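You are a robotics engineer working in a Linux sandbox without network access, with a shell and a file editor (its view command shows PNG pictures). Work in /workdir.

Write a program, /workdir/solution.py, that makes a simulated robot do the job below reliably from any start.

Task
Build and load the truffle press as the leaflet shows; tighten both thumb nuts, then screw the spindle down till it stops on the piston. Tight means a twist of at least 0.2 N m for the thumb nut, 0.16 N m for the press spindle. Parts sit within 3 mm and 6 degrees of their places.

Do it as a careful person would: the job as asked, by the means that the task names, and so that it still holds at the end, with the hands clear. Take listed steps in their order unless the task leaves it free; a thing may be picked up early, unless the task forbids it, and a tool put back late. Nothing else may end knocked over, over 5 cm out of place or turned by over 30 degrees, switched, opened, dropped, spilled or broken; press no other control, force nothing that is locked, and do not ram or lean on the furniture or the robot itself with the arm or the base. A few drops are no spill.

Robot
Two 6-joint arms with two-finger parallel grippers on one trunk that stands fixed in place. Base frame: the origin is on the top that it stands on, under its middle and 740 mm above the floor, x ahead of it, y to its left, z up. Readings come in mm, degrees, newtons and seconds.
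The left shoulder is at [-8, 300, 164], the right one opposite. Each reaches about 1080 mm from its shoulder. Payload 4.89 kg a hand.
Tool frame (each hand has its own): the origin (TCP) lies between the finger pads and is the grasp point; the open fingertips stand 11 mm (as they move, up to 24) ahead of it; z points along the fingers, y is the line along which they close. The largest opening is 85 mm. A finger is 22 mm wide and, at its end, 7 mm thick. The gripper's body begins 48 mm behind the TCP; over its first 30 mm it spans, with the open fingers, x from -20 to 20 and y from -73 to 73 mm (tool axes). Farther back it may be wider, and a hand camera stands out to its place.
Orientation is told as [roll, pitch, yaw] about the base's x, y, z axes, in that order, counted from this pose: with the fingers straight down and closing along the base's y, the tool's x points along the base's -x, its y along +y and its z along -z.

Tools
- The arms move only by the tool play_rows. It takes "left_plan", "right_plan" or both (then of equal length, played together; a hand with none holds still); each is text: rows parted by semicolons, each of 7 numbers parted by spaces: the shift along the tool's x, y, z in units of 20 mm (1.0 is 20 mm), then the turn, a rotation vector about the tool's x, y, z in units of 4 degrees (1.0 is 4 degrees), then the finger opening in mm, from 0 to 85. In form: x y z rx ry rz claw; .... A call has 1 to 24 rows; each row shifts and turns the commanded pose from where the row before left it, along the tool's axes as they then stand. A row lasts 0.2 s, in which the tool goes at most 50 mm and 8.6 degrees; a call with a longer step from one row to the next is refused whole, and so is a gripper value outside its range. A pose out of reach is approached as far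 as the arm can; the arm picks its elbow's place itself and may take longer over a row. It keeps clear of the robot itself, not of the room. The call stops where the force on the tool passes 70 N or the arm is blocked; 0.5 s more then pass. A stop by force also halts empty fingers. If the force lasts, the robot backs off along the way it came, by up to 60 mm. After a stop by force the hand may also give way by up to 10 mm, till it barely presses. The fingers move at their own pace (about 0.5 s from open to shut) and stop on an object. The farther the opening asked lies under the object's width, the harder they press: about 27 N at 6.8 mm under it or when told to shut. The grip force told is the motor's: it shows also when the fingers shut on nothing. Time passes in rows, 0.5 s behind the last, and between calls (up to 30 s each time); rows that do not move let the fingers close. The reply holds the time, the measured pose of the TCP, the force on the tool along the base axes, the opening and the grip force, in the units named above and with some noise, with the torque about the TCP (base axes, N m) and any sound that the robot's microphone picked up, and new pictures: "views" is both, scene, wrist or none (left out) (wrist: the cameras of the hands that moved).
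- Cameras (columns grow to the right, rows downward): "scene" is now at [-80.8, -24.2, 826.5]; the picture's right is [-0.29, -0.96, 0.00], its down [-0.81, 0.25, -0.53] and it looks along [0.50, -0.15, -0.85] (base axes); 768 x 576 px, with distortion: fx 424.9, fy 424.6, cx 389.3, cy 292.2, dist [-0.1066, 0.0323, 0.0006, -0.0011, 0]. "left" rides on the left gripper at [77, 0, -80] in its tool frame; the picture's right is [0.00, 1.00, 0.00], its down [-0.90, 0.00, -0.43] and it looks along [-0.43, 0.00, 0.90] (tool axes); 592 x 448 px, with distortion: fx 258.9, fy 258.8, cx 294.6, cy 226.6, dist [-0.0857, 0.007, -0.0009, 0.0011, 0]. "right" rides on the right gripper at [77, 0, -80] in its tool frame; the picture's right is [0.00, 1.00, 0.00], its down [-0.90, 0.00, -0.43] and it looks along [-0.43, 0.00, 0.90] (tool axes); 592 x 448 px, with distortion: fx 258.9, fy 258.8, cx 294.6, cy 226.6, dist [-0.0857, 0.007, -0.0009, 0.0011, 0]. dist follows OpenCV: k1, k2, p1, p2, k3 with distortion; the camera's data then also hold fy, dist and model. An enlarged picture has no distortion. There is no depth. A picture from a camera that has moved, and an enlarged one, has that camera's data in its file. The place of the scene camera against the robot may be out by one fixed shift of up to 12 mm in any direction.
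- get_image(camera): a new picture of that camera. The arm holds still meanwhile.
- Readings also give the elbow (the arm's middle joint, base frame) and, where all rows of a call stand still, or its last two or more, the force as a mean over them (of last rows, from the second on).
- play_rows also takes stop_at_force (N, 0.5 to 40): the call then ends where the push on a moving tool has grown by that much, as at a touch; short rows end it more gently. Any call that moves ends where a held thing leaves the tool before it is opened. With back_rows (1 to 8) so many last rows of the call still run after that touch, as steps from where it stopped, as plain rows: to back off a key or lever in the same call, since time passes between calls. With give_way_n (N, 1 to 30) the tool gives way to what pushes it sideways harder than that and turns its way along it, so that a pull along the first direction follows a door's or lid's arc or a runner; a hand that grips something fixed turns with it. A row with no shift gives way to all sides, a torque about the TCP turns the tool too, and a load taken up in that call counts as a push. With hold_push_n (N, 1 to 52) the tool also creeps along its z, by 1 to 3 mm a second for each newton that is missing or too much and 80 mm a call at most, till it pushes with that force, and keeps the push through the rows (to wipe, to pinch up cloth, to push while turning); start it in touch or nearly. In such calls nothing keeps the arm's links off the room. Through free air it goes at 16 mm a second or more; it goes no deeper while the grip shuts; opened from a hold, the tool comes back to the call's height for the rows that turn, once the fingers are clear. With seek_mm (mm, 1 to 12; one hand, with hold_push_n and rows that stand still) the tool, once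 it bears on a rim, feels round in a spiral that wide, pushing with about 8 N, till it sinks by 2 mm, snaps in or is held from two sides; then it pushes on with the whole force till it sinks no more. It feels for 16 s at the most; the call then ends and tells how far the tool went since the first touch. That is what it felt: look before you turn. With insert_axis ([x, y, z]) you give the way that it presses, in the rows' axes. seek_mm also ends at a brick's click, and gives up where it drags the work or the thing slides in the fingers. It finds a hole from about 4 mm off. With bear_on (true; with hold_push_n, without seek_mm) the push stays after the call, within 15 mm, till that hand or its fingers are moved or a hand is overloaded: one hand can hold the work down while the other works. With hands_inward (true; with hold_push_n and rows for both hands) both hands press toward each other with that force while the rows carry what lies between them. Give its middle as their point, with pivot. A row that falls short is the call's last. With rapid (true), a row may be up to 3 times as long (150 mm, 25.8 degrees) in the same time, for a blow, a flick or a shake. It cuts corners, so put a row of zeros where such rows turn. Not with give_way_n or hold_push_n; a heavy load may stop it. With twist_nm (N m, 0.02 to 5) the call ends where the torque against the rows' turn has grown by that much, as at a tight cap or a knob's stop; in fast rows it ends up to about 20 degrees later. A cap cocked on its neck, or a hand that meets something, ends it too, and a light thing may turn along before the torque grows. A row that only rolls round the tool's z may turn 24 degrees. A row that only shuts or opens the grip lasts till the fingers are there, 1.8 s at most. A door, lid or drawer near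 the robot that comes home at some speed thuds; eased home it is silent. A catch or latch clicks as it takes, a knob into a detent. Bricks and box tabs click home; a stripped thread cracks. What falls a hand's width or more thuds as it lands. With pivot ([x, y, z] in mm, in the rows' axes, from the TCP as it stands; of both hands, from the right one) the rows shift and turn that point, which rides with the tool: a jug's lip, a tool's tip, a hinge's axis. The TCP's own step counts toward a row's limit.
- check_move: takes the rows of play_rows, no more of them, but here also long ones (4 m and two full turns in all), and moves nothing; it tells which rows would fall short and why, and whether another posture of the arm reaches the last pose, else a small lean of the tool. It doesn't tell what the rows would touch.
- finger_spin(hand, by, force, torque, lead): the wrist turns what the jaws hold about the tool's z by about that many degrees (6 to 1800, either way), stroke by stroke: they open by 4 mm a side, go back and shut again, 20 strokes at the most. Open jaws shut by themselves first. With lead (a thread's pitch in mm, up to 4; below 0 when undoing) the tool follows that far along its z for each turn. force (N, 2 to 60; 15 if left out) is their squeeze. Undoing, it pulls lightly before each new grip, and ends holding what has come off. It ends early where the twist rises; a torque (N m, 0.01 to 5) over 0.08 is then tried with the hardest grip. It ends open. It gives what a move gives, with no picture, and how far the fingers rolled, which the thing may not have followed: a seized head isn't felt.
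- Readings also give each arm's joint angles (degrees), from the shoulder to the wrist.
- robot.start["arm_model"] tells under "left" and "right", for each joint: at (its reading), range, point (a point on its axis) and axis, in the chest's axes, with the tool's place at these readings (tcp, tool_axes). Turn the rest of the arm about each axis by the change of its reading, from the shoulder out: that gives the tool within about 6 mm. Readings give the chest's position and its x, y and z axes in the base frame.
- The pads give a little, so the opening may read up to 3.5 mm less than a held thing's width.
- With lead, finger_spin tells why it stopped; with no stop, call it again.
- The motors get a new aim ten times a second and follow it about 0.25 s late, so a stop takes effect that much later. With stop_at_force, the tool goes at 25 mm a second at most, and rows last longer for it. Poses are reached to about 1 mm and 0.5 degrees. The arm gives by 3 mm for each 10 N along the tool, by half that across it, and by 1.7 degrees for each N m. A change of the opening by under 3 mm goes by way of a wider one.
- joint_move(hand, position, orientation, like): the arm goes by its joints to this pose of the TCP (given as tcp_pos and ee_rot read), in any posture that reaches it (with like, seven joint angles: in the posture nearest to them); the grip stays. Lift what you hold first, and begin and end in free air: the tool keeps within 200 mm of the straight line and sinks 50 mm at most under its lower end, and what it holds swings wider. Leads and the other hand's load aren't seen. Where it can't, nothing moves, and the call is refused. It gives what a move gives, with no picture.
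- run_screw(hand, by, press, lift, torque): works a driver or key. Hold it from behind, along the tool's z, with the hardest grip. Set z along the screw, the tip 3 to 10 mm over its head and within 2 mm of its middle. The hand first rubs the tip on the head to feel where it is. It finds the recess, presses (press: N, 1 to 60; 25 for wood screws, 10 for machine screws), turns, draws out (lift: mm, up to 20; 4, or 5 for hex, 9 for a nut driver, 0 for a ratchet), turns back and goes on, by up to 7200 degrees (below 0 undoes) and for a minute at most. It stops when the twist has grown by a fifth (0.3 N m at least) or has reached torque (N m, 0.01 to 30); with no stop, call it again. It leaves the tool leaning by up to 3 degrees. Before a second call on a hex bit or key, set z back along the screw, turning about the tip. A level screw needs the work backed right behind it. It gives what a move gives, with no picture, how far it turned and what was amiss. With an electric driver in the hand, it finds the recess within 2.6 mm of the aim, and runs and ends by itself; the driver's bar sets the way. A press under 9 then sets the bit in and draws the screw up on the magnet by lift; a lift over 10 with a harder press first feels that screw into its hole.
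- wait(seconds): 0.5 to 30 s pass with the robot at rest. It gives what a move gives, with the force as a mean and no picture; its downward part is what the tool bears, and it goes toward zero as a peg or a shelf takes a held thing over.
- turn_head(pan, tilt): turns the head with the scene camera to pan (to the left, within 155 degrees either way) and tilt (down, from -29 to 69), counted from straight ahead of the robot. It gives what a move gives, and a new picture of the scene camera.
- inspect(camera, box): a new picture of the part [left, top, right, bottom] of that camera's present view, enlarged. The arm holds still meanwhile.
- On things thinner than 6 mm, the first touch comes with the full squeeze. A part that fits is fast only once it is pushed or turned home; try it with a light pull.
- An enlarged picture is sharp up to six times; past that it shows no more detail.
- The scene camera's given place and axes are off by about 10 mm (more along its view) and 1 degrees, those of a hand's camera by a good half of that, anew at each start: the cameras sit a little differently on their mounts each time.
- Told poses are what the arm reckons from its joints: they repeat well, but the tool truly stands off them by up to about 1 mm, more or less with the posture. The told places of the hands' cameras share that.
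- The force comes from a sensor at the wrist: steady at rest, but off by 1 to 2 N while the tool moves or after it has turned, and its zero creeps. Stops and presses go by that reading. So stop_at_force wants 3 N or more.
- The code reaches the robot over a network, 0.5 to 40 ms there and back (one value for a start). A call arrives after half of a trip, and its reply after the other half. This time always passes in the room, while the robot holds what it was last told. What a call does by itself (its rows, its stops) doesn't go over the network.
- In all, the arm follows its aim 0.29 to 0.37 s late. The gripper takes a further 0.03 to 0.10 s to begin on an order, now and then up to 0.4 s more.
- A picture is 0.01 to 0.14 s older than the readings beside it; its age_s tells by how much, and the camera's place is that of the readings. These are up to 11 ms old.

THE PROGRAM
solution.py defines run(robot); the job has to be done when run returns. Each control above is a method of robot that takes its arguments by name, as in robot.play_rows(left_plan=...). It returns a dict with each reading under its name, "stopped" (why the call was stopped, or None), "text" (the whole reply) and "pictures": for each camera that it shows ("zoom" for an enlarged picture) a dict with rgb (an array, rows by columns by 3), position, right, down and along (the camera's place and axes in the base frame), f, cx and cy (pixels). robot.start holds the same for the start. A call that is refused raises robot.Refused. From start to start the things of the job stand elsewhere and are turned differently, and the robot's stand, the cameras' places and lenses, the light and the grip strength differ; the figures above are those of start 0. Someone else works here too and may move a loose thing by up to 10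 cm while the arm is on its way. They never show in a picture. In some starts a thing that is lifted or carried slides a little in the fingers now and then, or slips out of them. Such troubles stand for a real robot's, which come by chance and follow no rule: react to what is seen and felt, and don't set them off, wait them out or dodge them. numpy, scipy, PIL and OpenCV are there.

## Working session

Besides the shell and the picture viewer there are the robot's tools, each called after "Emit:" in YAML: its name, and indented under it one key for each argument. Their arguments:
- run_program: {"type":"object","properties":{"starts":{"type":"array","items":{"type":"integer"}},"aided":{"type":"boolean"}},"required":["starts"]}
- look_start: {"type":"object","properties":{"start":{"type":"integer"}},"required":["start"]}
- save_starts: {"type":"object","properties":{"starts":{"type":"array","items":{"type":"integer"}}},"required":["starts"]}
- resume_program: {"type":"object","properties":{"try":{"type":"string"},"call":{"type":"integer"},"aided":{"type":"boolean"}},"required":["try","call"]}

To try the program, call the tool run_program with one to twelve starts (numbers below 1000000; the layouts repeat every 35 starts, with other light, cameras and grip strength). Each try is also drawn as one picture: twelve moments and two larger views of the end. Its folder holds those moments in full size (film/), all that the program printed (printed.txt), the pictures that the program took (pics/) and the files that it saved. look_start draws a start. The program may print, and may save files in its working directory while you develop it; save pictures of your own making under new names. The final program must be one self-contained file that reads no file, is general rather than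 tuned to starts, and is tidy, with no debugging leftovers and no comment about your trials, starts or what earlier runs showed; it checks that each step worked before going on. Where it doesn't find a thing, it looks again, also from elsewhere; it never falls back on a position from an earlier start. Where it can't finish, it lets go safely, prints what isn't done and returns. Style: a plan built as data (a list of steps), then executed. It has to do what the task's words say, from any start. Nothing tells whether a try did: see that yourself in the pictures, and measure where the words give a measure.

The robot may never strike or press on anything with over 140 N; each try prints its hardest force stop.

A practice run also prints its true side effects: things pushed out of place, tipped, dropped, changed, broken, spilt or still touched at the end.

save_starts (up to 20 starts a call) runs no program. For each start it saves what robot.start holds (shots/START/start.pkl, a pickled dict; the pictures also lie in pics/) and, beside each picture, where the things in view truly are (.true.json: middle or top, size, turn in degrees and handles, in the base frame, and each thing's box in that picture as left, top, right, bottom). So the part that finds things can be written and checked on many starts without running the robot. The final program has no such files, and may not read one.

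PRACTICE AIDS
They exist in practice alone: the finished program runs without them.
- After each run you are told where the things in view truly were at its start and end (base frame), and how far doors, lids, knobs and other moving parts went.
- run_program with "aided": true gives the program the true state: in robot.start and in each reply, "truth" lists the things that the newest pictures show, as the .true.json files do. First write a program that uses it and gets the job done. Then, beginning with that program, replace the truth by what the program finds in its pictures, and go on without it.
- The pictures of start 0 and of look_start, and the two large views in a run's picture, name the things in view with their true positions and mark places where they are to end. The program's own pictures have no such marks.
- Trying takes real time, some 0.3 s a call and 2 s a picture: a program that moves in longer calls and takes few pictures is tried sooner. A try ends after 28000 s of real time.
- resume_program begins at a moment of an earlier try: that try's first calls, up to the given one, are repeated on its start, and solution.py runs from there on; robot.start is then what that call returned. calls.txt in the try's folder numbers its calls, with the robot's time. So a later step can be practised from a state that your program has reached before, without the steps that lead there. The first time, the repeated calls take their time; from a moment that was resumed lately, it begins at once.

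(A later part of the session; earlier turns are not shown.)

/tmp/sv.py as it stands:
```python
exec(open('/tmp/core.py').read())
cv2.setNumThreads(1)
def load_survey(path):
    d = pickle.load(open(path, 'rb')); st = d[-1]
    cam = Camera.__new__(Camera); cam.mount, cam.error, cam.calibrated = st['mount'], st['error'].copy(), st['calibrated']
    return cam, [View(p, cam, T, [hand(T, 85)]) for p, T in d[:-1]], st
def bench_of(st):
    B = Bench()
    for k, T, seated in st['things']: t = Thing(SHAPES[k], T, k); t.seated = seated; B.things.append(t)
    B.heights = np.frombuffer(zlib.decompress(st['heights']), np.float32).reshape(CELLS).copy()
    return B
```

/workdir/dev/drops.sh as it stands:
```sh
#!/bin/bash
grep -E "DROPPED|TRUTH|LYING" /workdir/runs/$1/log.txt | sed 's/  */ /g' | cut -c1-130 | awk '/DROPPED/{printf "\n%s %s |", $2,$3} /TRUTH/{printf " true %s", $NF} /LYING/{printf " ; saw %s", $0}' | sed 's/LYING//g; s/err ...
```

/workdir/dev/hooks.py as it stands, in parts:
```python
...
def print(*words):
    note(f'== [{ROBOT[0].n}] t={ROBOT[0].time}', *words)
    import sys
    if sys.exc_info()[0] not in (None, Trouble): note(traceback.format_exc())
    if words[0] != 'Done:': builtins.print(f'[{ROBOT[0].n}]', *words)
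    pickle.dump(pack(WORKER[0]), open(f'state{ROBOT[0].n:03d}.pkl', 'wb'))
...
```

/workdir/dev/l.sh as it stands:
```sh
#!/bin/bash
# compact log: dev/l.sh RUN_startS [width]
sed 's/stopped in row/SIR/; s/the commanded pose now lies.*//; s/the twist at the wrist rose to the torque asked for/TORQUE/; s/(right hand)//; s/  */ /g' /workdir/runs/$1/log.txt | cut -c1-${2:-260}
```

Emit:
run_program:
  starts: [39,53,54,38,42,47]
  aided: true

```text
start 39: the program ran to its end; ended at 1840 s after 1073 calls; force stops 0; side effects: pp barrel was dropped, not set down; pp die was dropped, not set down; pp paste was dropped, not set down; pp dish was dropped, not set down; pp screw was dropped, not set down; pp seat was dropped, not set down; picture: runs/033_start39/film.png
truly, at the start (base frame, mm): press frame middle [390.0, -255.0, 95.0], turned -90.0 degrees; catch cup middle [235.0, -204.0, 13.0], turned -156.0 degrees; die holder middle [380.0, -91.0, 9.0], turned 10.0 degrees; brass die middle [224.0, -65.0, 8.0], turned 106.0 degrees; press barrel middle [495.0, -346.0, 40.0], turned -49.0 degrees; chilled paste roll middle [610.0, -11.0, 29.0], turned -107.0 degrees; press piston middle [495.0, -232.0, 12.0], turned -102.0 degrees; press crossbar middle [409.0, -493.0, 7.0], turned -4.0 degrees; thumb nut middle [399.0, -434.0, 8.0], turned 101.0 degrees; thumb nut middle [345.0, -367.0, 8.0], turned 104.0 degrees; press spindle middle [279.0, -417.0, 16.0], turned 164.0 degrees; fountain auger middle [450.0, 35.0, 88.0], turned -90.0 degrees; gift box lid middle [430.0, -735.0, 30.0], turned -90.0 degrees; small white board middle [523.0, -70.0, 2.0], turned -90.0 degrees; auger holder middle [450.0, 35.0, 30.0], turned -90.0 degrees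; fountain tower middle [428.0, 135.0, 70.0], turned -90.0 degrees
truly, at the end (base frame, mm): press frame middle [390.0, -255.0, 95.0], turned -90.0 degrees; catch cup middle [250.0, -179.0, 13.0], turned -11.0 degrees; die holder middle [360.0, -81.0, 9.0], turned -3.0 degrees; brass die middle [220.0, -60.0, 8.0], turned -119.0 degrees; press barrel middle [510.0, -350.0, 40.0], turned 119.0 degrees; chilled paste roll middle [528.0, -175.0, 29.0], turned -12.0 degrees; press piston middle [221.0, 50.0, 12.0], turned -54.0 degrees; press crossbar middle [588.0, -374.0, 7.0], turned 95.0 degrees; thumb nut middle [390.0, -451.0, 8.0], turned -156.0 degrees; thumb nut middle [345.0, -367.0, 8.0], turned 104.0 degrees; press spindle middle [162.0, -111.0, 16.0], turned -75.0 degrees; fountain base middle [353.0, 270.0, 41.0], turned -90.0 degrees; fountain tower middle [428.0, 135.0, 70.0], turned -90.0 degrees; leaflet middle [689.0, 270.0, 133.0], turned -90.0 degrees; small fountain tier middle [265.0, 150.0, 13.0], turned -90.0 degrees
[47] Trouble: test drop of cup
[115] Trouble: test drop of holder
[178] Trouble: test drop of die
[242] Trouble: test drop of barrel
[331] Trouble: something is in the way of the fingers at the barrel
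[394] Trouble: test drop of roll
[456] Trouble: test drop of piston
[497] Trouble: something is in the way of the fingers at the piston
[610] Trouble: test drop of crossbar
[722] Trouble: something is in the way of the fingers at the crossbar
[764] Trouble: something is in the way of the fingers at the crossbar
[806] Trouble: something is in the way of the fingers at the crossbar
[848] Trouble: something is in the way of the fingers at the crossbar
[848] FAILED crossbar on the posts something is in the way of the fingers at the crossbar
[863] Trouble: test drop of nut
[926] Trouble: test drop of nut
[991] Trouble: test drop of spindle
cpu 536 steps 12

start 53: the program ran to its end; ended at 2085 s after 1088 calls; force stops 0; side effects: pp nut1 was dropped, not set down; pp seat was dropped, not set down; pp paste was dropped, not set down; pp head was dropped, not set down; pp die was dropped, not set down; pp nut0 was dropped, not set down; picture: runs/033_start53/film.png
truly, at the start (base frame, mm): press frame middle [514.0, -210.0, 95.0], turned -77.0 degrees; catch cup middle [245.0, -277.0, 13.0], turned 23.0 degrees; die holder middle [379.0, -92.0, 9.0], turned 89.0 degrees; brass die middle [174.0, -171.0, 8.0], turned 80.0 degrees; press barrel middle [524.0, 65.0, 40.0], turned 15.0 degrees; chilled paste roll middle [371.0, -212.0, 29.0], turned 178.0 degrees; press piston middle [197.0, -435.0, 12.0], turned -140.0 degrees; press crossbar middle [356.0, -478.0, 7.0], turned 48.0 degrees; thumb nut middle [313.0, -145.0, 8.0], turned -21.0 degrees; thumb nut middle [284.0, -196.0, 8.0], turned -3.0 degrees; press spindle middle [523.0, -486.0, 16.0], turned 154.0 degrees; spindle holder middle [460.0, -425.0, 20.0], turned -90.0 degrees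; fountain auger middle [450.0, 35.0, 88.0], turned -90.0 degrees; gift box lid middle [430.0, -735.0, 30.0], turned -90.0 degrees; short card divider middle [558.0, -690.0, 15.0], turned -90.0 degrees; small white board middle [523.0, -70.0, 2.0], turned -90.0 degrees
truly, at the end (base frame, mm): press frame middle [514.0, -210.0, 95.0], turned -77.0 degrees; catch cup middle [340.0, -311.0, 13.0], turned 115.0 degrees; die holder middle [340.0, -71.0, 9.0], turned 19.0 degrees; brass die middle [201.0, -151.0, 8.0], turned -155.0 degrees; press barrel middle [220.0, -30.0, 40.0], turned -49.0 degrees; chilled paste roll middle [380.0, -200.0, 29.0], turned -59.0 degrees; press piston middle [214.0, 142.0, 12.0], turned 107.0 degrees; press crossbar middle [360.0, -440.0, 7.0], turned 55.0 degrees; thumb nut middle [281.0, -210.0, 8.0], turned 21.0 degrees; thumb nut middle [249.0, -369.0, 8.0], turned -77.0 degrees; press spindle middle [541.0, -339.0, 16.0], turned -80.0 degrees; fountain base middle [353.0, 270.0, 41.0], turned -90.0 degrees; fountain tower middle [428.0, 135.0, 70.0], turned -90.0 degrees; leaflet middle [689.0, 270.0, 133.0], turned -90.0 degrees; small fountain tier middle [265.0, 150.0, 13.0], turned -90.0 degrees
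[47] Trouble: test drop of cup
[126] Trouble: test drop of holder
[189] Trouble: test drop of die
[253] Trouble: test drop of barrel
[365] Trouble: test drop of roll
[445] Trouble: test drop of piston
[549] Trouble: the hand can't get at the piston
[602] Trouble: the piston is not to be seen
[654] Trouble: the piston is not to be seen
[706] Trouble: the piston is not to be seen
[706] FAILED piston on the roll the piston is not to be seen
[722] Trouble: test drop of crossbar
[804] Trouble: test drop of nut
[886] Trouble: test drop of nut
[968] Trouble: test drop of spindle
cpu 618 steps 12

start 54: the program ran to its end; ended at 1314 s after 771 calls; force stops 0; side effects: pp nut0 was dropped, not set down; pp paste was dropped, not set down; pp head was dropped, not set down; pp dish was dropped, not set down; pp screw was dropped, not set down; picture: runs/033_start54/film.png
truly, at the start (base frame, mm): press frame middle [425.0, -500.0, 95.0], turned 2.0 degrees; catch cup middle [209.0, -389.0, 13.0], turned -155.0 degrees; die holder middle [244.0, -302.0, 9.0], turned 4.0 degrees; brass die middle [178.0, -504.0, 8.0], turned -59.0 degrees; press barrel middle [409.0, -250.0, 40.0], turned 97.0 degrees; chilled paste roll middle [296.0, -378.0, 29.0], turned 66.0 degrees; press piston middle [122.0, -689.0, 12.0], turned 17.0 degrees; press crossbar middle [344.0, -637.0, 7.0], turned -78.0 degrees; thumb nut middle [307.0, -471.0, 8.0], turned 94.0 degrees; thumb nut middle [560.0, -544.0, 8.0], turned -59.0 degrees; press spindle middle [444.0, -669.0, 16.0], turned -80.0 degrees; fountain auger middle [450.0, -165.0, 88.0], turned -90.0 degrees; fountain tower middle [428.0, -65.0, 70.0], turned -90.0 degrees; auger holder middle [450.0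, -165.0, 30.0], turned -90.0 degrees; fountain base middle [353.0, 70.0, 41.0], turned -90.0 degrees; leaflet middle [689.0, 70.0, 133.0], turned -90.0 degrees
truly, at the end (base frame, mm): press frame middle [425.0, -500.0, 95.0], turned 2.0 degrees; catch cup middle [411.0, -360.0, 13.0], turned 68.0 degrees; die holder middle [170.0, -140.0, 9.0], turned -19.0 degrees; brass die middle [260.0, -650.0, 8.0], turned 23.0 degrees; press barrel middle [420.0, -260.0, 40.0], turned 96.0 degrees; chilled paste roll middle [330.0, -280.0, 29.0], turned 141.0 degrees; press piston middle [539.0, -621.0, 12.0], turned 146.0 degrees; press crossbar middle [310.0, -590.0, 7.0], turned 2.0 degrees; thumb nut middle [549.0, -410.0, 8.0], turned -79.0 degrees; thumb nut middle [562.0, -560.0, 8.0], turned 53.0 degrees; press spindle middle [470.0, -339.0, 16.0], turned -180.0 degrees; small fountain tier middle [265.0, -50.0, 13.0], turned -90.0 degrees; fountain tower middle [428.0, -65.0, 70.0], turned -90.0 degrees; medium fountain tier middle [325.0, -155.0, 15.0], turned -90.0 degrees; fountain auger middle [450.0, -165.0, 88.0], turned -90.0 degrees; fountain base middle [353.0, 70.0, 41.0], turned -90.0 degrees
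[63] Trouble: test drop of cup
[127] Trouble: test drop of holder
[207] Trouble: test drop of die
[270] Trouble: test drop of barrel
[350] Trouble: test drop of roll
[413] Trouble: test drop of piston
[478] Trouble: test drop of crossbar
[541] Trouble: test drop of nut
[623] Trouble: test drop of nut
[687] Trouble: test drop of spindle
cpu 264 steps 13

start 38: the program ran to its end; ended at 2023 s after 1077 calls; force stops 0; side effects: pp nut1 was dropped, not set down; pp paste was dropped, not set down; pp head was dropped, not set down; pp screw was dropped, not set down; pp seat was dropped, not set down; pp nut0 was dropped, not set down; picture: runs/033_start38/film.png
truly, at the start (base frame, mm): press frame middle [493.0, -510.0, 95.0], turned 10.0 degrees; catch cup middle [337.0, -621.0, 13.0], turned 98.0 degrees; die holder middle [385.0, -265.0, 9.0], turned 1.0 degrees; brass die middle [254.0, -351.0, 8.0], turned -90.0 degrees; press barrel middle [536.0, -361.0, 40.0], turned 131.0 degrees; chilled paste roll middle [330.0, -350.0, 29.0], turned -107.0 degrees; press piston middle [122.0, -638.0, 12.0], turned 97.0 degrees; press crossbar middle [225.0, -465.0, 7.0], turned -5.0 degrees; thumb nut middle [255.0, -414.0, 8.0], turned -171.0 degrees; thumb nut middle [128.0, -543.0, 8.0], turned 150.0 degrees; press spindle middle [327.0, -471.0, 16.0], turned 108.0 degrees; fountain tower middle [428.0, -65.0, 70.0], turned -90.0 degrees; fountain auger middle [450.0, -165.0, 88.0], turned -90.0 degrees; gift box lid middle [430.0, -935.0, 30.0], turned -90.0 degrees; fountain base middle [353.0, 70.0, 41.0], turned -90.0 degrees; small fountain tier middle [265.0, -50.0, 13.0], turned -90.0 degrees
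truly, at the end (base frame, mm): press frame middle [493.0, -510.0, 95.0], turned 10.0 degrees; catch cup middle [328.0, -621.0, 13.0], turned 113.0 degrees; die holder middle [401.0, -299.0, 9.0], turned -39.0 degrees; brass die middle [169.0, -140.0, 8.0], turned -35.0 degrees; press barrel middle [518.0, -379.0, 40.0], turned 98.0 degrees; chilled paste roll middle [519.0, -41.0, 29.0], turned 173.0 degrees; press piston middle [230.0, -670.0, 12.0], turned -168.0 degrees; press crossbar middle [530.0, -161.0, 7.0], turned 140.0 degrees; thumb nut middle [210.0, 69.0, 8.0], turned 5.0 degrees; thumb nut middle [493.0, -438.0, 14.0], turned 3.0 degrees; press spindle middle [358.0, -430.0, 16.0], turned -30.0 degrees
[48] Trouble: test drop of cup
[111] Trouble: test drop of holder
[173] Trouble: test drop of die
[250] Trouble: test drop of barrel
[311] Trouble: test drop of roll
[360] Trouble: the hand can't get at the roll
[441] Trouble: test drop of piston
[506] Trouble: test drop of crossbar
[583] Trouble: test drop of nut
[663] Trouble: test drop of nut
[955] Trouble: test drop of spindle
cpu 533 steps 13

start 42: the program ran to its end; ended at 2680 s after 1336 calls; force stops 1, the hardest at 75 N; side effects: pp nut1 was dropped, not set down; pp barrel was dropped, not set down; pp nut0 was dropped, not set down; pp head was dropped, not set down; pp die was dropped, not set down; picture: runs/033_start42/film.png
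truly, at the start (base frame, mm): press frame middle [380.0, -243.0, 95.0], turned 85.0 degrees; catch cup middle [260.0, -381.0, 13.0], turned 128.0 degrees; die holder middle [391.0, -61.0, 9.0], turned 17.0 degrees; brass die middle [236.0, -93.0, 8.0], turned -11.0 degrees; press barrel middle [639.0, 30.0, 40.0], turned 101.0 degrees; chilled paste roll middle [246.0, -293.0, 29.0], turned -55.0 degrees; press piston middle [100.0, -226.0, 12.0], turned 28.0 degrees; press crossbar middle [524.0, -148.0, 7.0], turned 73.0 degrees; thumb nut middle [476.0, -246.0, 8.0], turned 9.0 degrees; thumb nut middle [504.0, -300.0, 8.0], turned -131.0 degrees; press spindle middle [395.0, -401.0, 16.0], turned -139.0 degrees; fountain auger middle [450.0, 85.0, 88.0], turned -90.0 degrees; auger holder middle [450.0, 85.0, 30.0], turned -90.0 degrees; medium fountain tier middle [325.0, 95.0, 15.0], turned -90.0 degrees; small white board middle [523.0, -20.0, 2.0], turned -90.0 degrees; fountain tower middle [428.0, 185.0, 70.0], turned -90.0 degrees
truly, at the end (base frame, mm): press frame middle [380.0, -243.0, 95.0], turned 85.0 degrees; catch cup middle [259.0, -190.0, 13.0], turned -140.0 degrees; die holder middle [369.0, -61.0, 9.0], turned 20.0 degrees; brass die middle [220.0, -91.0, 8.0], turned 28.0 degrees; press barrel middle [536.0, 45.0, 25.0], turned 62.0 degrees; chilled paste roll middle [270.0, -12.0, 29.0], turned -43.0 degrees; press piston middle [200.0, 110.0, 12.0], turned 5.0 degrees; press crossbar middle [426.0, -227.0, 25.0], turned 91.0 degrees; thumb nut middle [477.0, -251.0, 8.0], turned -93.0 degrees; thumb nut middle [531.0, -150.0, 8.0], turned -154.0 degrees; press spindle middle [359.0, -400.0, 16.0], turned 40.0 degrees; fountain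 base middle [353.0, 320.0, 41.0], turned -90.0 degrees; fountain tower middle [428.0, 185.0, 70.0], turned -90.0 degrees; small fountain tier middle [265.0, 200.0, 13.0], turned -90.0 degrees; leaflet middle [689.0, 320.0, 133.0], turned -90.0 degrees; fountain auger middle [451.0, 84.0, 88.0], turned -92.0 degrees
[66] Trouble: test drop of cup
[163] Trouble: test drop of holder
[244] Trouble: test drop of die
[326] Trouble: test drop of barrel
[364] Trouble: the barrel is not where it should be
[406] Trouble: something is in the way of the fingers at the barrel
[463] Trouble: the barrel is not where it should be
[516] Trouble: the barrel is not to be seen
[516] FAILED barrel on the die the barrel is not to be seen
[532] Trouble: test drop of roll
[614] Trouble: test drop of piston
[711] Trouble: test drop of crossbar
[763] Trouble: the crossbar is not to be seen
[815] Trouble: the crossbar is not to be seen
[865] Trouble: the crossbar is not to be seen
[917] Trouble: the crossbar is not to be seen
[917] FAILED crossbar on the posts the crossbar is not to be seen
[933] Trouble: test drop of nut
[1015] Trouble: test drop of nut
[1096] Trouble: test drop of spindle
[1148] Trouble: the hand can't get at the spindle
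cpu 848 steps 11

start 47: the program ran to its end; ended at 2541 s after 1245 calls; force stops 0; side effects: pp piston on the floor; pp nut0 was dropped, not set down; pp screw was dropped, not set down; pp nut1 was dropped, not set down; pp barrel was dropped, not set down; pp paste was dropped, not set down; picture: runs/033_start47/film.png
truly, at the start (base frame, mm): press frame middle [390.0, -455.0, 95.0], turned -90.0 degrees; catch cup middle [237.0, -423.0, 13.0], turned 0.0 degrees; die holder middle [156.0, -246.0, 9.0], turned -108.0 degrees; brass die middle [250.0, -526.0, 8.0], turned 99.0 degrees; press barrel middle [366.0, -289.0, 40.0], turned -22.0 degrees; chilled paste roll middle [550.0, -326.0, 33.0], turned -65.0 degrees; press piston middle [141.0, -665.0, 12.0], turned -133.0 degrees; press crossbar middle [259.0, -640.0, 7.0], turned 73.0 degrees; thumb nut middle [337.0, -575.0, 8.0], turned 150.0 degrees; thumb nut middle [549.0, -598.0, 8.0], turned 9.0 degrees; press spindle middle [503.0, -468.0, 16.0], turned 160.0 degrees; fountain auger middle [450.0, -165.0, 88.0], turned -90.0 degrees; fountain tower middle [428.0, -65.0, 70.0], turned -90.0 degrees; auger holder middle [450.0, -165.0, 30.0], turned -90.0 degrees; fountain base middle [353.0, 70.0, 41.0], turned -90.0 degrees; leaflet middle [689.0, 70.0, 133.0], turned -90.0 degrees
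truly, at the end (base frame, mm): press frame middle [390.0, -455.0, 95.0], turned -90.0 degrees; catch cup middle [519.0, -100.0, 13.0], turned -133.0 degrees; die holder middle [170.0, -140.0, 9.0], turned -19.0 degrees; brass die middle [530.0, -197.0, 8.0], turned -32.0 degrees; press barrel middle [425.0, -260.0, 40.0], turned 70.0 degrees; chilled paste roll middle [340.0, -290.0, 29.0], turned -66.0 degrees; press piston middle [158.0, -1206.0, -728.0], turned 119.0 degrees; press crossbar middle [270.0, -640.0, 7.0], turned 160.0 degrees; thumb nut middle [319.0, -580.0, 8.0], turned -33.0 degrees; thumb nut middle [568.0, -563.0, 8.0], turned -27.0 degrees; press spindle middle [508.0, -460.0, 16.0], turned -84.0 degrees
[62] Trouble: the fingers missed the cup
[128] Trouble: test drop of cup
[207] Trouble: test drop of holder
[306] Trouble: test drop of die
[386] Trouble: test drop of barrel
[467] Trouble: test drop of roll
[567] Trouble: test drop of piston
[619] Trouble: the piston is not to be seen
[671] Trouble: the piston is not to be seen
[723] Trouble: the piston is not to be seen
[773] Trouble: the piston is not to be seen
[773] FAILED piston on the roll the piston is not to be seen
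[789] Trouble: test drop of crossbar
[873] Trouble: test drop of nut
[955] Trouble: test drop of nut
[1058] Trouble: test drop of spindle
cpu 803 steps 12
```

```bash
cd /workdir; for s in 39 53 54 38 42 47; do echo "== $s"; grep -E "DROPPED|TRUTH|LYING|RECOVERED|FAILED" runs/033_start$s/log.txt | sed 's/  */ /g' | awk '/DROPPED/{printf "\n%s k%s z%s |", $2,$3,$NF} /TRUTH/{printf " T%s", $NF} /LYING/{printf " ;saw %s %s", $2, $(NF-2)} /RECOVERED/{printf " OK"} /FAILED/{printf " FAIL"}' | cut -c1-200; echo; done
```

```text
== 39

cup k8 z237.36] | T0 ;saw cup 0 OK T0
holder k11 z229.18] | T0 OK T0
die k8 z240.06] | T0 OK T0
barrel k12 z285.35] | T90 ;saw barrel 90 OK T0
roll k11 z276.16] | T0 OK T0
piston k9 z244.44] | T90 ;saw piston 90 ;saw piston 90 OK T0
crossbar k11 z120.] | T180 FAIL T0
nut k4 z164.99] | T0 T0 OK T0 T0
nut k8 z233.99] | T0 T0 OK T0 T0
spindle k12 z292.53] | T77 OK T77

== 53

cup k5 z99.96] | T0 OK T0
holder k9 z229.18] | T0 OK T0
die k9 z240.06] | T0 OK T0
barrel k9 z285.35] | T90 ;saw barrel 90 OK T0
roll k11 z276.16] | T90 ;saw roll 90 OK T180
piston k7 z132.78] | T180 ;saw piston 180 ;saw piston 180 FAIL T180
crossbar k9 z] | T0 OK T0
nut k12 z233.99] | T0 T0 OK T0 T0
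nut k10 z233.99] | T0 T180 OK T0 T180
spindle k6 z229.23] | T77 OK T77

== 54

cup k7 z237.36] | T0 OK T0
holder k4 z98.52] | T0 OK T0
die k9 z103.46] | T0 OK T0
barrel k4 z216.35] | T89 ;saw barrel 89 OK T0
roll k10 z276.16] | T0 OK T0
piston k10 z244.44] | T0 OK T0
crossbar k9 z] | T0 OK T0
nut k4 z164.99] | T180 OK T0 T180
nut k11 z233.99] | T0 T180 OK T0 T180
spindle k6 z228.95] | T77 OK T77

== 38

cup k4 z168.36] | T0 OK T0
holder k8 z229.18] | T0 OK T0
die k4 z103.85] | T0 OK T0
barrel k5 z250.85] | T0 OK T0
roll k8 z276.16] | T90 ;saw roll 90 ;saw roll 90 OK T180
piston k7 z112.97] | T0 OK T0
crossbar k8 z242.32] | T0 OK T0
nut k6 z233.99] | T180 OK T180 T0
nut k12 z233.99] | T180 T90 ;saw nut 90 OK T0
spindle k9 z] | T77 OK T77

== 42

cup k9 z139.39] | T0 OK T0
holder k5 z194.68] | T0 OK T0
die k6 z240.06] | T0 OK T0
barrel k9 z285.35] | T90 ;saw barrel 90 ;saw barrel 90 ;saw barrel 90 FAIL T90
roll k4 z207.07] | T0 OK T0
piston k6 z112.97] | T0 OK T0
crossbar k11 z] | T13 FAIL T13
nut k6 z233.99] | T180 T0 OK T180 T0
nut k7 z233.99] | T180 T180 OK T180 T180
spindle k4 z163.01] | T180 ;saw spindle 180 OK T77

== 47

cup k4 z147.82] | T0 OK T0
holder k8 z98.52] | T0 OK T0
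die k4 z103.85] | T0 OK T0
barrel k5 z250.85] | T173 OK T180
roll k8 z276.16] | T90 ;saw roll 90 OK T0
piston k7 z244.44] | T0 FAIL T0
crossbar k8 z] | T0 OK T0
nut k6 z233.99] | T0 T180 OK T0 T180
nut k12 z233.99] | T0 T180 OK T0 T180
spindle k9 z294.78] | T180 ;saw spindle 180 ;saw nut 180 OK T77
```

```bash
cd /workdir; for s in 53 54 38 42 47; do echo "== $s"; dev/l.sh 033_start$s 400 | grep -E "FIT.*nut|DROPPED nut|RECOVERED nut" | grep -v inhand | sed -E 's/ d\[[^]]*\]//; s/at \[ ?([-0-9]+)\.[0-9]* +([-0-9]+)\.[0-9]* +([-0-9]+)\.[0-9]* +([-0-9]+)[^]]*\]/at \1 \2 \3 r\4/; s/err \[[^]]*\]//; s/yaw.*//' | tr '\n' ';' | cut -c1-1500; echo; done; dev/l.sh 033_start47 400 | grep -E "FIT.*barrel" | cut -c1-200
```

```text
== 53
 FIT[795] nut s0.94 at 311 -144 0 r0  true tilt 0 ; FIT[795] nut s0.47 at 311 -142 16 r180  true tilt 0 ; DROPPED nut 12 [ 345.86 -153.09 233.99]; FIT[861] nut s0.84 at 282 -196 0 r0  true tilt 0 ; FIT[861] nut s0.46 at 281 -195 16 r180  true tilt 0 ; RECOVERED nut; FIT[877] nut s0.87 at 300 -200 0 r0  true tilt 0 ; FIT[877] nut s0.48 at 298 -199 16 r180  true tilt 0 ; DROPPED nut 10 [ 317.79 -195.67 233.99]; FIT[943] nut s0.84 at 238 -168 0 r0  true tilt 0 ; FIT[943] nut s0.43 at 236 -167 16 r180  true tilt 0 ; RECOVERED nut;

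== 54
 FIT[532] nut s0.89 at 560 -542 0 r0  true tilt 0 ; FIT[532] nut s0.54 at 562 -542 16 r180  true tilt 0 ; DROPPED nut 4 [ 560.68 -542.6 164.99]; FIT[579] nut s0.71 at 560 -559 0 r0  true tilt 180 ; FIT[579] nut s0.81 at 561 -558 16 r180  true tilt 180 ; FIT[583] nut s0.87 at 307 -469 0 r0  true tilt 0 ; FIT[583] nut s0.49 at 307 -469 16 r180  true tilt 0 ; FIT[598] nut s0.88 at 540 -418 0 r0  true tilt 0 ; FIT[598] nut s0.53 at 541 -418 16 r180  true tilt 0 ; RECOVERED nut; FIT[614] nut s0.89 at 550 -408 0 r0  true tilt 0 ; FIT[614] nut s0.54 at 552 -408 16 r180  true tilt 0 ; DROPPED nut 11 [ 503.27 -472.56 233.99]; FIT[661] nut s0.87 at 566 -435 0 r0  true tilt 0 ; FIT[661] nut s0.53 at 567 -435 16 r180  true tilt 0 ; RECOVERED nut;

== 38
 FIT[349] nut s0.81 at 253 -414 0 r0  true tilt 0 ; FIT[349] nut s0.32 at 253 -414 16 r180  true tilt 0 ; FIT[574] nut s0.91 at 409 -390 0 r0  true tilt 0 ; FIT[574] nut s0.45 at 410 -389 16 r180  true tilt 0 ; DROPPED nut 6 [ 409.42 -390.29 233.99]; FIT[621] nut s0.88 at 129 -543 0 r0  true tilt 0 ; FIT[621] nut s0.44 at 128 -542 16 r180  true tilt 0 ; FIT[637] nut s0.81 at 361 -379 0 r0  true tilt 0 ; FIT[637] nut s0.49 at 360 -380 16 r180  true tilt 0 ; RECOVERED nut; FIT[654] nut s0.86 at 359 -370 0 r0  true tilt 0 ; FIT[654] nut s0.47 at 360 -369 16 r180  true tilt 0 ; DROPPED nut 12 [ 515.61 -475.6 233.99]; FIT[720] nut s0.72 at 428 -361 0 r0  true tilt 180 ; FIT[720] nut s0.84 at 428 -359 16 r180  true tilt 180 ; FIT[726] nut s0.82 at 429 -361 16 r180  true tilt 180 ; FIT[726] nut s0.73 at 429 -362 0 r-0  true tilt 180 ; FIT[793] nut s0.48 at 367 -373 15 r98  true tilt 90 ; FIT[859] nut s0.74 at 359 -400 0 r0  true tilt 180 ; FIT[859] nut s0.80 at 359 -398 16 r180  true tilt 180 ; FIT[863] nut s0.85 at 359 -398 16 r180  true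 tilt 180 ; FIT[863] nut s0.77 at 359 -397 0 r-0  true tilt 180 ; FIT[929] nut s0.87 at 196 87 0 r0  true tilt 0 ; FIT[929] nut s0.51 at 198 87 16 r180  true tilt 0 ; RECOVERED nut;

== 42
 FIT[924] nut s0.83 at 476 -245 0 r0  true tilt 0 ; FIT[924] nut s0.48 at 475 -245 16 r180  true tilt 0 ; DROPPED nut 6 [ 476.5 -245.96 233.99]; FIT[990] nut s0.74 at 504 -299 0 r0  true tilt 0 ; FIT[990] nut s0.43 at 505 -297 16 r180  true tilt 0 ; RECOVERED nut; FIT[1006] nut s0.83 at 529 -158 0 r0  true tilt 0 ; FIT[1006] nut s0.50 at 530 -158 16 r180  true tilt 0 ; DROPPED nut 7 [ 529.65 -158.18 233.99]; FIT[1071] nut s0.79 at 525 -150 0 r0  true tilt 180 ; FIT[1071] nut s0.79 at 527 -150 16 r180  true tilt 180 ; RECOVERED nut;

== 47
 FIT[864] nut s0.70 at 550 -597 0 r0  true tilt 0 ; FIT[864] nut s0.39 at 551 -597 16 r180  true tilt 0 ; DROPPED nut 6 [ 550.17 -597.93 233.99]; FIT[929] nut s0.81 at 337 -575 0 r0  true tilt 0 ; FIT[929] nut s0.37 at 337 -576 16 r180  true tilt 0 ; RECOVERED nut; FIT[946] nut s0.71 at 329 -590 0 r0  true tilt 0 ; FIT[946] nut s0.38 at 329 -589 16 r180  true tilt 0 ; DROPPED nut 12 [ 347.68 -561.89 233.99]; FIT[1012] nut s0.67 at 566 -563 0 r0  true tilt 180 ; FIT[1012] nut s0.73 at 568 -563 16 r180  true tilt 180 ; FIT[1017] nut s0.85 at 278 -542 0 r0  true tilt 0 ; FIT[1017] nut s0.35 at 276 -541 16 r180  true tilt 0 ; FIT[1033] nut s0.72 at 320 -579 0 r0  true tilt 0 ; FIT[1033] nut s0.37 at 321 -578 16 r180  true tilt 0 ; RECOVERED nut;

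 FIT[377] barrel s0.96 d[ 0.54 -0.54 0. 0. 0. 0. ] at [ 366.14 -288.27 0. 0. 0. 0. ] err [0.14 0.73 0. ] true tilt 0 yaw -22.0
 FIT[377] barrel s0.54 d[-0.93 0.26 0. 0. 0. 0. ] at [ 364.67 -288. 80. 180. 0. 0. ] err [-1.33 1. 0. ] true tilt 0 yaw -22.0
 FIT[443] barrel s0.45 d[ 0.03 -0.01 0. 0. 0. 0. ] at [ 497.64 -278.4 0. 0. 0. 0. ] err [-1.36 3.6 -3. ] true tilt 173 yaw 180.0
 FIT[443] barrel s0.54 d[ 2.63 -3.89 -3.07 -5.72 -3.25 0. ] at [ 500.24 -282.29 -3.07 -5.73 -3.24 0.16] err [-1.03 3.7 -6.33] true tilt 173 yaw 180.0
 FIT[443] barrel s0.52 d[-0.61 -1.2 0. 0. 0. 0. ] at [ 497. -277.19 80. 180. 0. 0. ] err [-2. 4.81 -3. ] true tilt 173 yaw 180.0
```

```bash
cd /workdir; dev/l.sh 033_start39 260 | grep -B7 "in the way of the fingers" | sed -E 's/ M\[[^]]*\]//' | cut -c1-230 | head -42
```

```text
 SURVEY[323] 10 views 13s cam [ 2.55 -0.2 1.46 -0.97 -0.03 -0.25] frame [ 390 -255 95]; piston [ 495 -232 12]; holder [360 -81 9]; stand [ 460 -425 20]; cup [ 250 -179 13]; barrel [ 514 -318 40]; die [220 -60 8]; crossbar [ 408 -4
 [325] 565.2 play_r24 [513.7 -317.5 153.5] [0.2 0.1 19.9] F[-3.8 1.4 0.3] o72.5 g0.0 
 [326] 566.0 play_r1 [513.6 -317.5 153.5] [0.3 0.1 19.8] F[-3.2 1.4 0.0] o72.5 g0.2 
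 FIT[328] barrel s0.98 d[-0.43 0.7 0. 0. 0. 0. ] at [ 513.25 -316.89 0. 0. 0. 0. ] err [-0.75 1.11 0. ] true tilt 0 yaw -119.0
 FIT[328] barrel s0.52 d[ 0.63 -1.66 0. 0. 0. 0. ] at [ 514.31 -315.94 80. 180. 0. 0. ] err [0.31 2.06 0. ] true tilt 0 yaw -119.0
 [330] 567.7 play_r4 [513.3 -317.3 107.1] [0.0 -0.1 20.4] F[-3.0 1.6 0.2] o72.5 g0.0 
 [331] 569.4 play_r9 {'stop_at_force': 6} [513.3 -317.4 96.0] [-0.1 -0.1 20.3] F[-0.3 0.7 2.1] o72.5 g0.0 SIR 6 : TOUCH; 
== [331] t=569.4 Trouble: something is in the way of the fingers at the barrel
--
 SURVEY[489] 10 views 11s cam [ 2.55 -0.2 1.46 -0.97 -0.03 -0.25] frame [ 390 -255 95]; holder [360 -81 9]; stand [ 460 -425 20]; cup [ 250 -179 13]; die [219 -60 8]; barrel [ 520 -330 40]; crossbar [ 408 -493 7]; roll [ 529 -175 
 LYING piston [ 585. -256. 20.] 90 err [ 0.12 -0.14 0.13] true tilt 90 yaw 16.0
 [491] 830.0 play_r24 [579.2 -235.6 266.7] [-0.1 -29.9 -74.6] F[4.1 -2.3 -0.6] o32.9 g0.1 
 [492] 832.2 play_r8 [579.1 -235.2 109.2] [0.0 -29.8 -74.6] F[4.8 -2.0 -0.6] o32.9 g0.2 
 FIT[494] piston s0.80 d[-0.76 -0.99 -0.77 -0.62 0.87 0. ] at [ 589.25 -268.24 19.12 89.29 0. -163.73] err [ 0.88 -0.73 -0.73] true tilt 90 yaw 16.0
 [496] 833.6 play_r3 [580.3 -236.5 76.8] [0.2 -29.2 -73.7] F[4.9 -2.1 -0.5] o32.9 g0.0 
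 [497] 836.2 play_r12 {'stop_at_force': 6} [579.8 -236.5 45.4] [0.1 -29.2 -73.7] F[-0.1 0.3 -0.6] o32.9 g0.1 SIR 11 : TOUCH; 
== [497] t=836.2 Trouble: something is in the way of the fingers at the piston
--
 SURVEY[714] 10 views 13s cam [ 2.55 -0.2 1.46 -0.97 -0.03 -0.25] frame [ 390 -255 95]; stand [ 460 -425 20]; holder [360 -81 9]; cup [ 250 -179 13]; piston [221 50 12]; barrel [ 509 -350 40]; die [219 -60 8]; roll [ 529 -174 29] 
 [716] 1251.4 play_r24 [588.2 -372.6 100.3] [0.0 -0.1 -54.9] F[6.0 1.1 0.0] o41.2 g0.0 
 [717] 1252.2 play_r1 [588.1 -372.6 100.3] [0.0 0.0 -54.9] F[5.9 1.4 0.2] o41.2 g0.1 
 FIT[719] crossbar s0.84 d[ 0.83 -0.4 -0. 0. 0. 0.03] at [ 588.15 -372.82 -0. 0. 0. 95.07] err [ 0.15 1.18 -0. ] true tilt 0 yaw 95.0
 FIT[719] crossbar s0.66 d[ 0.86 0.44 0. 0. -0. 0.01] at [ 588.18 -372.79 14. 180. 0. 95.04] err [ 0.18 1.21 -0. ] true tilt 0 yaw 95.0
 [721] 1254.0 play_r4 [588.6 -372.0 48.0] [0.0 0.0 -54.8] F[5.3 1.5 0.3] o41.2 g0.1 
 [722] 1255.5 play_r7 {'stop_at_force': 6} [588.3 -371.6 38.0] [0.1 0.0 -54.8] F[-2.6 -0.4 1.5] o41.6 g0.1 SIR 5 : TOUCH; 
== [722] t=1255.5 Trouble: something is in the way of the fingers at the crossbar
--
 SURVEY[756] 10 views 12s cam [ 2.55 -0.2 1.46 -0.97 -0.03 -0.25] frame [ 390 -255 95]; holder [360 -81 9]; stand [ 461 -425 20]; piston [221 51 12]; barrel [ 510 -350 40]; cup [ 250 -179 13]; die [219 -60 8]; roll [ 529 -174 29] 
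 [758] 1325.3 play_r24 [588.4 -375.1 101.7] [-0.1 0.1 125.1] F[-5.7 1.4 0.6] o40.7 g0.0 
 [759] 1326.3 play_r2 [588.3 -375.1 101.8] [-0.1 0.1 125.1] F[-5.8 1.5 0.4] o40.7 g0.1 
 FIT[761] crossbar s0.83 d[-0.25 0.15 -0. 0. 0. 0.12] at [ 587.94 -374.22 -0. 0. 0. 95.16] err [-0.06 -0.22 -0. ] true tilt 0 yaw 95.0
 FIT[761] crossbar s0.67 d[-0.29 -0.18 0. 0. 0. -0.11] at [ 587.92 -374.26 14. 180. 0. 95.15] err [-0.08 -0.26 -0. ] true tilt 0 yaw 95.0
 [763] 1327.9 play_r4 [587.4 -374.9 49.1] [0.0 0.1 125.1] F[-5.8 1.7 0.4] o40.7 g0.0 
 [764] 1329.6 play_r7 {'stop_at_force': 6} [587.5 -374.7 36.4] [-0.1 0.1 125.1] F[-1.9 -0.7 0.6] o41.6 g0.1 SIR 6 : TOUCH; 
== [764] t=1329.6 Trouble: something is in the way of the fingers at the crossbar
--
 SURVEY[798] 10 views 13s cam [ 2.55 -0.2 1.46 -0.97 -0.03 -0.25] frame [ 390 -255 95]; holder [360 -81 9]; piston [221 51 12]; stand [ 460 -425 20]; barrel [ 510 -350 40]; cup [ 250 -179 13]; die [220 -60 8]; roll [ 529 -175 28];
 [800] 1401.4 play_r24 [591.6 -424.4 102.3] [0.0 19.9 115.2] F[0.6 1.1 0.4] o46.5 g0.0 
 [801] 1402.4 play_r2 [591.7 -424.5 102.5] [0.0 19.9 115.1] F[0.7 0.8 0.0] o46.5 g0.1 
 FIT[803] crossbar s0.83 d[-0.38 0.1 -0. 0. 0. -0.07] at [ 587.75 -374.14 -0. 0. 0. 95.04] err [-0.25 -0.14 -0. ] true tilt 0 yaw 95.0
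 FIT[803] crossbar s0.71 d[-0.46 -0.05 0. 0. -0. 0.13] at [ 587.81 -374.22 14. 180. 0. 94.98] err [-0.19 -0.22 -0. ] true tilt 0 yaw 95.0
 [805] 1404.1 play_r4 [591.8 -424.4 50.6] [-0.2 19.9 115.1] F[-1.3 2.1 3.7] o46.7 g0.0 
```

```bash
cd /workdir; dev/l.sh 033_start39 700 | grep -E "SURVEY\[36" | grep -o "barrel[^;]*"; cat > /tmp/t74.py <<'EOF'
import re, glob, collections
S = collections.defaultdict(list)
for f in sorted(glob.glob('/workdir/runs/03[2-9]*/log.txt')):
    fits = collections.defaultdict(list)
    for l in open(f):
        m = re.match(r'\s+FIT\[(\d+)\] (\w+) s([\d.]+) .*at \[([^\]]+)\].*true tilt (\d+)', l)
        if m: fits[int(m[1]), m[2]].append((float(m[3]), abs(float(m[4].split()[3]))>90, int(m[5])))
    for (n, k), L in fits.items():
        up = [s for s, fl, t in L if not fl]; dn = [s for s, fl, t in L if fl]; t = L[0][2]
        if up and dn and (t<15 or t>165): S[k, t>90].append((round(max(dn)-max(up),2), max(dn), max(up)))
for k in sorted(S):
    L = sorted(S[k]); print(k, len(L), L[-4:] if not k[1] else L[:8])
EOF
python3 /tmp/t74.py
```

```text
barrel [ 535 -374 40]
('barrel', False) 15 [(-0.38, 0.6, 0.98), (-0.36, 0.62, 0.98), (-0.36, 0.63, 0.99), (-0.23, 0.52, 0.75)]
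('barrel', True) 3 [(-0.02, 0.52, 0.54), (0.35, 0.92, 0.57), (0.44, 0.97, 0.53)]
('crossbar', False) 21 [(-0.11, 0.73, 0.84), (-0.11, 0.73, 0.84), (-0.11, 0.74, 0.85), (-0.08, 0.66, 0.74)]
('crossbar', True) 2 [(0.06, 0.82, 0.76), (0.09, 0.83, 0.74)]
('cup', False) 26 [(-0.31, 0.59, 0.9), (-0.27, 0.49, 0.76), (-0.23, 0.43, 0.66), (-0.21, 0.7, 0.91)]
('die', False) 18 [(-0.32, 0.44, 0.76), (-0.32, 0.5, 0.82), (-0.31, 0.54, 0.85), (-0.29, 0.56, 0.85)]
('holder', False) 19 [(-0.3, 0.63, 0.93), (-0.25, 0.41, 0.66), (-0.22, 0.48, 0.7), (-0.16, 0.52, 0.68)]
('holder', True) 2 [(0.22, 0.72, 0.5), (0.37, 0.69, 0.32)]
('nut', False) 33 [(-0.33, 0.5, 0.83), (-0.32, 0.49, 0.81), (-0.31, 0.39, 0.7), (-0.31, 0.43, 0.74)]
('nut', True) 9 [(0.0, 0.79, 0.79), (0.06, 0.73, 0.67), (0.06, 0.8, 0.74), (0.08, 0.85, 0.77), (0.09, 0.82, 0.73), (0.1, 0.81, 0.71), (0.1, 0.82, 0.72), (0.12, 0.84, 0.72)]
('piston', False) 15 [(-0.38, 0.44, 0.82), (-0.37, 0.46, 0.83), (-0.35, 0.44, 0.79), (-0.28, 0.47, 0.75)]
('piston', True) 2 [(0.19, 0.71, 0.52), (0.24, 0.69, 0.45)]
('spindle', True) 2 [(0.24, 0.65, 0.41), (0.36, 0.57, 0.21)]
```

```bash
cd /workdir; cat /tmp/t56.py; dev/l.sh 033_start53 260 | sed -E 's/ M\[[^]]*\]//' | awk '/DROPPED piston/{p=1} p' | grep -vE "play_r[0-9]+ \[[^]]* 3[23][0-9]\.[0-9]\]" | head -24 | cut -c1-220; echo; dev/l.sh 033_start42 260 | sed -E 's/ M\[[^]]*\]//' | awk '/DROPPED barrel/{p=1} p' | grep -vE "play_r[0-9]+ \[[^]]* 3[23][0-9]\.[0-9]\]" | head -32 | cut -c1-240
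```

```text
exec(open('/tmp/sv.py').read())
import sys
st = pickle.load(open(sys.argv[1], 'rb')); B = bench_of(st)
im = np.dstack([np.uint8(255 - np.clip(B.heights * 1.6, 0, 200))] * 3)
k = 2; im = cv2.resize(im, None, fx=k, fy=k, interpolation=cv2.INTER_NEAREST)
def px(p): return np.int32((np.atleast_2d(p)[:, :2] - CORNER)[:, ::-1] / CELL * k)
for t in B.things + ROBOT_FEET:
    for piece in t.shape.pieces: cv2.polylines(im, [cv2.convexHull(px(apply(t.pose, piece)))], True, (0, 0, 200), 1)
for r in (200, 285): cv2.circle(im, tuple(px(FOOT)[0].tolist()), int(r / CELL * k), (200, 0, 0), 1)
im = np.ascontiguousarray(im[::-1, ::-1])
for t in B.things:
    u = px(t.middle)[0]; cv2.putText(im, f'{t.kind} {t.middle[0]:.0f},{t.middle[1]:.0f}', (im.shape[1] - u[0] - 40, im.shape[0] - u[1]), 0, 0.45, (0, 120, 0), 1)
cv2.imwrite('/tmp/a.png', im)
 DROPPED piston 7 [ 260.81 -438.58 132.78]
 TRUTH press piston [237.0, -482.0, 12.0] 74.0 180
== [445] t=775.6 Trouble: test drop of piston
 [447] 778.3 play_r10 [272.2 -434.4 207.0] [-23.7 -11.7 -144.9] F[-0.4 0.4 0.0] o85.1 g0.1 
 SURVEY[479] 10 views 12s cam [ -3.14 -4.39 -11.47 -0.1 -0.38 -0.42] frame [ 514 -210 95]; stand [ 460 -424 20]; holder [340 -70 9]; barrel [220 -30 40]; roll [ 381 -200 29]; die [ 201 -151 8]; crossbar [ 356 -478 7]; cu
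 LYING piston [ 237. -482. 12.] 180 err [-0.34 0.25 0. ] true tilt 180 yaw 74.0
 [481] 849.5 play_r24 [242.8 -477.6 102.8] [-0.2 60.1 29.7] F[-0.8 2.8 -1.1] o63.3 g0.1 
 FIT[483] piston s0.60 d[ 0.16 -0.69 0. 0. 0. 0. ] at [ 236.82 -481.06 24. 180. 0. 0. ] err [-0.18 0.94 0. ] true tilt 180 yaw 74.0
 FIT[483] piston s0.71 d[ 1.29 -1.33 -2.58 -2.58 -4.31 0. ] at [ 237.96 -480.43 26.58 177.41 4.31 -0.1 ] err [0.05 1.03 2.63] true tilt 180 yaw 74.0
 FIT[483] piston s0.52 d[-2.66 -0.71 -0. 0. 0. 0. ] at [ 234.01 -482.46 0. -0. 0. 0. ] err [-2.99 -0.46 0. ] true tilt 180 yaw 74.0
 [485] 851.4 play_r4 [245.3 -475.9 58.2] [0.0 65.0 29.7] F[-1.1 2.6 -0.7] o63.3 g0.0 
 [486] 853.8 play_r9 {'stop_at_force': 6} [245.1 -476.0 30.4] [0.0 65.0 29.7] F[0.2 0.0 0.2] o63.3 g0.1 
 [487] 855.2 play_r2 [245.1 -476.0 30.6] [0.0 65.0 29.7] F[0.1 0.0 0.7] o40.9 g35.9 
 [489] 862.0 play_r24 [194.8 84.2 107.0] [-0.1 -40.2 70.1] F[0.3 2.5 -0.6] o40.5 g35.6 
 [490] 863.2 play_r3 [194.7 84.2 107.0] [-0.1 -40.2 70.1] F[0.0 2.7 -0.8] o40.5 g35.6 
 [491] 866.7 play_r14 {'stop_at_force': 8} [194.4 83.7 47.3] [-0.1 -40.2 70.1] F[0.1 0.1 0.0] o40.5 g35.7 
 [492] 868.9 play_r8 {'stop_at_force': 4} [194.5 83.6 32.2] [-0.1 -40.2 70.1] F[0.1 -0.3 -0.7] o40.5 g35.1 
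 [493] 870.1 play_r2 [194.5 83.6 32.2] [-0.1 -40.2 70.1] F[0.2 -0.5 -0.4] o51.1 g0.2 
 [494] 872.1 play_r7 [194.0 83.5 76.9] [-0.1 -40.2 70.1] F[-0.2 -0.5 -1.1] o51.1 g0.0 
 SURVEY[526] 10 views 12s cam [ -3.14 -4.39 -11.47 -0.1 -0.38 -0.42] frame [ 514 -210 95]; stand [ 460 -425 20]; holder [340 -71 9]; barrel [220 -30 40]; die [ 201 -151 8]; crossbar [ 356 -478 7]; roll [ 381 -200 29]; cu
 SURVEY[545] 16 views 16s cam [ -3.14 -4.39 -11.47 -0.1 -0.38 -0.42] frame [ 514 -210 95]; stand [ 460 -425 20]; holder [340 -71 9]; die [ 201 -151 8]; barrel [220 -30 40]; roll [ 381 -200 29]; crossbar [ 356 -478 7]; cu
 LYING piston [213. 141. 12.] 180 err [-0.52 -0.82 0. ] true tilt 180 yaw 107.0
 [547] 989.6 play_r22 [212.2 133.5 102.4] [-0.4 50.1 -100.2] F[0.5 -3.1 4.0] o63.3 g0.1 
 FIT[549] piston s0.59 d[1.44 0.1 0. 0. 0. 0. ] at [214.92 141.08 24. 180. 0. 0. ] err [ 0.92 -0.92 0. ] true tilt 180 yaw 107.0

 DROPPED barrel 9 [599.49 -40.11 285.35]
 TRUTH press barrel [536.0, 45.0, 25.0] 62.0 90
== [326] t=640.4 Trouble: test drop of barrel
 [328] 643.2 play_r10 [553.1 -103.9 358.5] [0.0 0.3 76.0] F[0.4 0.2 -0.5] o84.8 g0.0 
 SURVEY[359] 10 views 12s cam [ 1.14 -0.47 8.55 -0.02 0.45 0.02] frame [ 382 -242 95]; stand [ 462 -375 20]; holder [371 -59 9]; cup [ 260 -189 13]; die [221 -89 8]; crossbar [ 525 -147 7]; piston [ 101 -225 12]; roll [ 247 -293 29]; nut [ 
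 LYING barrel [537. 45. 28.] 92 err [0.61 0.21 2.71] true tilt 90 yaw 62.0
 [362] 711.6 play_r19 [518.6 54.2 107.5] [-0.2 -32.2 -29.7] F[-11.8 -11.0 -4.3] o72.0 g0.1 
 FIT[364] barrel s0.31 d[-3.81 -3.64 2.84 -4.83 3.62 0. ] at [ 570.86 30.03 25.52 87.41 0.01 -116.13] err [-1.02 2.63 2.33] true tilt 90 yaw 62.0
== [364] t=711.6 Trouble: the barrel is not where it should be
 [366] 715.3 play_r10 [518.5 54.8 182.7] [-0.2 -32.2 -29.7] F[-11.5 -10.9 -4.8] o72.0 g0.1 
 SURVEY[398] 10 views 9s cam [ 1.14 -0.47 8.55 -0.02 0.45 0.02] frame [ 382 -242 95]; holder [370 -59 9]; stand [ 462 -375 20]; cup [ 260 -189 13]; die [221 -90 8]; crossbar [ 525 -147 7]; piston [ 101 -225 12]; roll [ 247 -293 29]; nut [ 4
 LYING barrel [537. 46. 27.] 92 err [0.64 0.74 2.29] true tilt 90 yaw 62.0
 [401] 782.5 play_r19 [518.1 58.0 116.2] [-0.3 29.9 150.4] F[1.8 7.0 24.7] o72.0 g0.1 
 FIT[403] barrel s0.79 d[ 0.16 -2.05 0.44 -1.55 1.83 0. ] at [ 571.02 26.08 26.62 90.43 -0.05 -117.71] err [-0.39 -0.32 1.32] true tilt 90 yaw 62.0
 [405] 784.5 play_r3 [515.3 59.0 109.0] [-0.5 24.6 151.4] F[0.4 9.0 68.2] o72.0 g0.1 
 [406] 785.5 play_r14 {'stop_at_force': 6} [515.8 58.8 106.6] [-0.3 21.8 151.6] F[-0.8 -0.4 3.6] o72.0 g0.0 stops so far: 1, the hardest at 75 N | SIR 3 : the force on the tool passed its limit at 75 N (the readings are from after the stop)
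== [406] t=785.5 Trouble: something is in the way of the fingers at the barrel
 [408] 788.3 play_r10 [513.4 60.1 182.6] [-0.7 24.2 151.5] F[-0.3 -0.2 -0.5] o72.0 g0.1 stops so far: 1, the hardest at 75 N
 SURVEY[440] 10 views 10s cam [ 1.14 -0.47 8.55 -0.02 0.45 0.02] frame [ 381 -242 95]; cup [ 260 -189 13]; holder [370 -60 9]; stand [ 462 -375 20]; die [221 -90 8]; crossbar [ 525 -147 7]; piston [ 101 -225 12]; roll [ 247 -293 29]; nut [ 
 SURVEY[459] 16 views 13s cam [ 1.14 -0.47 8.55 -0.02 0.45 0.02] frame [ 381 -242 95]; holder [370 -60 9]; stand [ 462 -375 20]; cup [ 260 -189 13]; crossbar [ 525 -147 7]; die [221 -90 8]; roll [ 247 -293 29]; piston [ 101 -225 12]; nut [ 
 LYING barrel [536. 46. 26.] 90 err [0.31 0.94 0.67] true tilt 90 yaw 62.0
 [461] 893.4 play_r17 [514.5 57.6 107.6] [0.0 -40.0 -28.2] F[-15.8 -16.6 -8.9] o72.0 g0.0 stops so far: 1, the hardest at 75 N
 FIT[463] barrel s0.33 d[-0.27 -0.61 -0.74 0.42 -0.08 -0. ] at [ 572.31 26.88 24.96 90.28 0. -118.35] err [ 1.11 0.88 -0.24] true tilt 90 yaw 62.0
== [463] t=893.4 Trouble: the barrel is not where it should be
 [465] 896.8 play_r10 [515.3 57.1 182.9] [0.0 -40.0 -28.2] F[-16.0 -16.3 -9.2] o72.0 g0.0 stops so far: 1, the hardest at 75 N
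 SURVEY[497] 10 views 10s cam [ 1.14 -0.47 8.55 -0.02 0.45 0.02] frame [ 382 -242 95]; holder [371 -60 9]; stand [ 462 -375 20]; cup [ 260 -189 13]; die [221 -90 8]; crossbar [ 525 -147 7]; piston [ 101 -225 12]; roll [ 247 -293 29]; nut [ 
 SURVEY[516] 16 views 12s cam [ 1.14 -0.47 8.55 -0.02 0.45 0.02] frame [ 382 -242 95]; holder [370 -60 9]; stand [ 462 -375 20]; cup [ 260 -189 13]; crossbar [ 525 -147 7]; roll [ 247 -293 29]; piston [ 101 -225 12]; die [221 -90 8]; nut [ 
== [516] t=981.4 Trouble: the barrel is not to be seen
== [516] t=981.4 FAILED barrel on the die the barrel is not to be seen
 TRUTH press barrel [536.0, 45.0, 25.0] 62.0 90
 [518] 996.2 play_r10 [416.9 128.1 404.1] [-0.2 -0.1 -44.8] F[-17.8 -16.6 -13.4] o84.8 g0.0 stops so far: 1, the hardest at 75 N
 [520] 1002.2 play_r24 [247.9 -293.1 144.0] [0.7 0.7 50.0] F[-7.1 -7.0 -6.2] o60.0 g0.1 stops so far: 1, the hardest at 75 N
```

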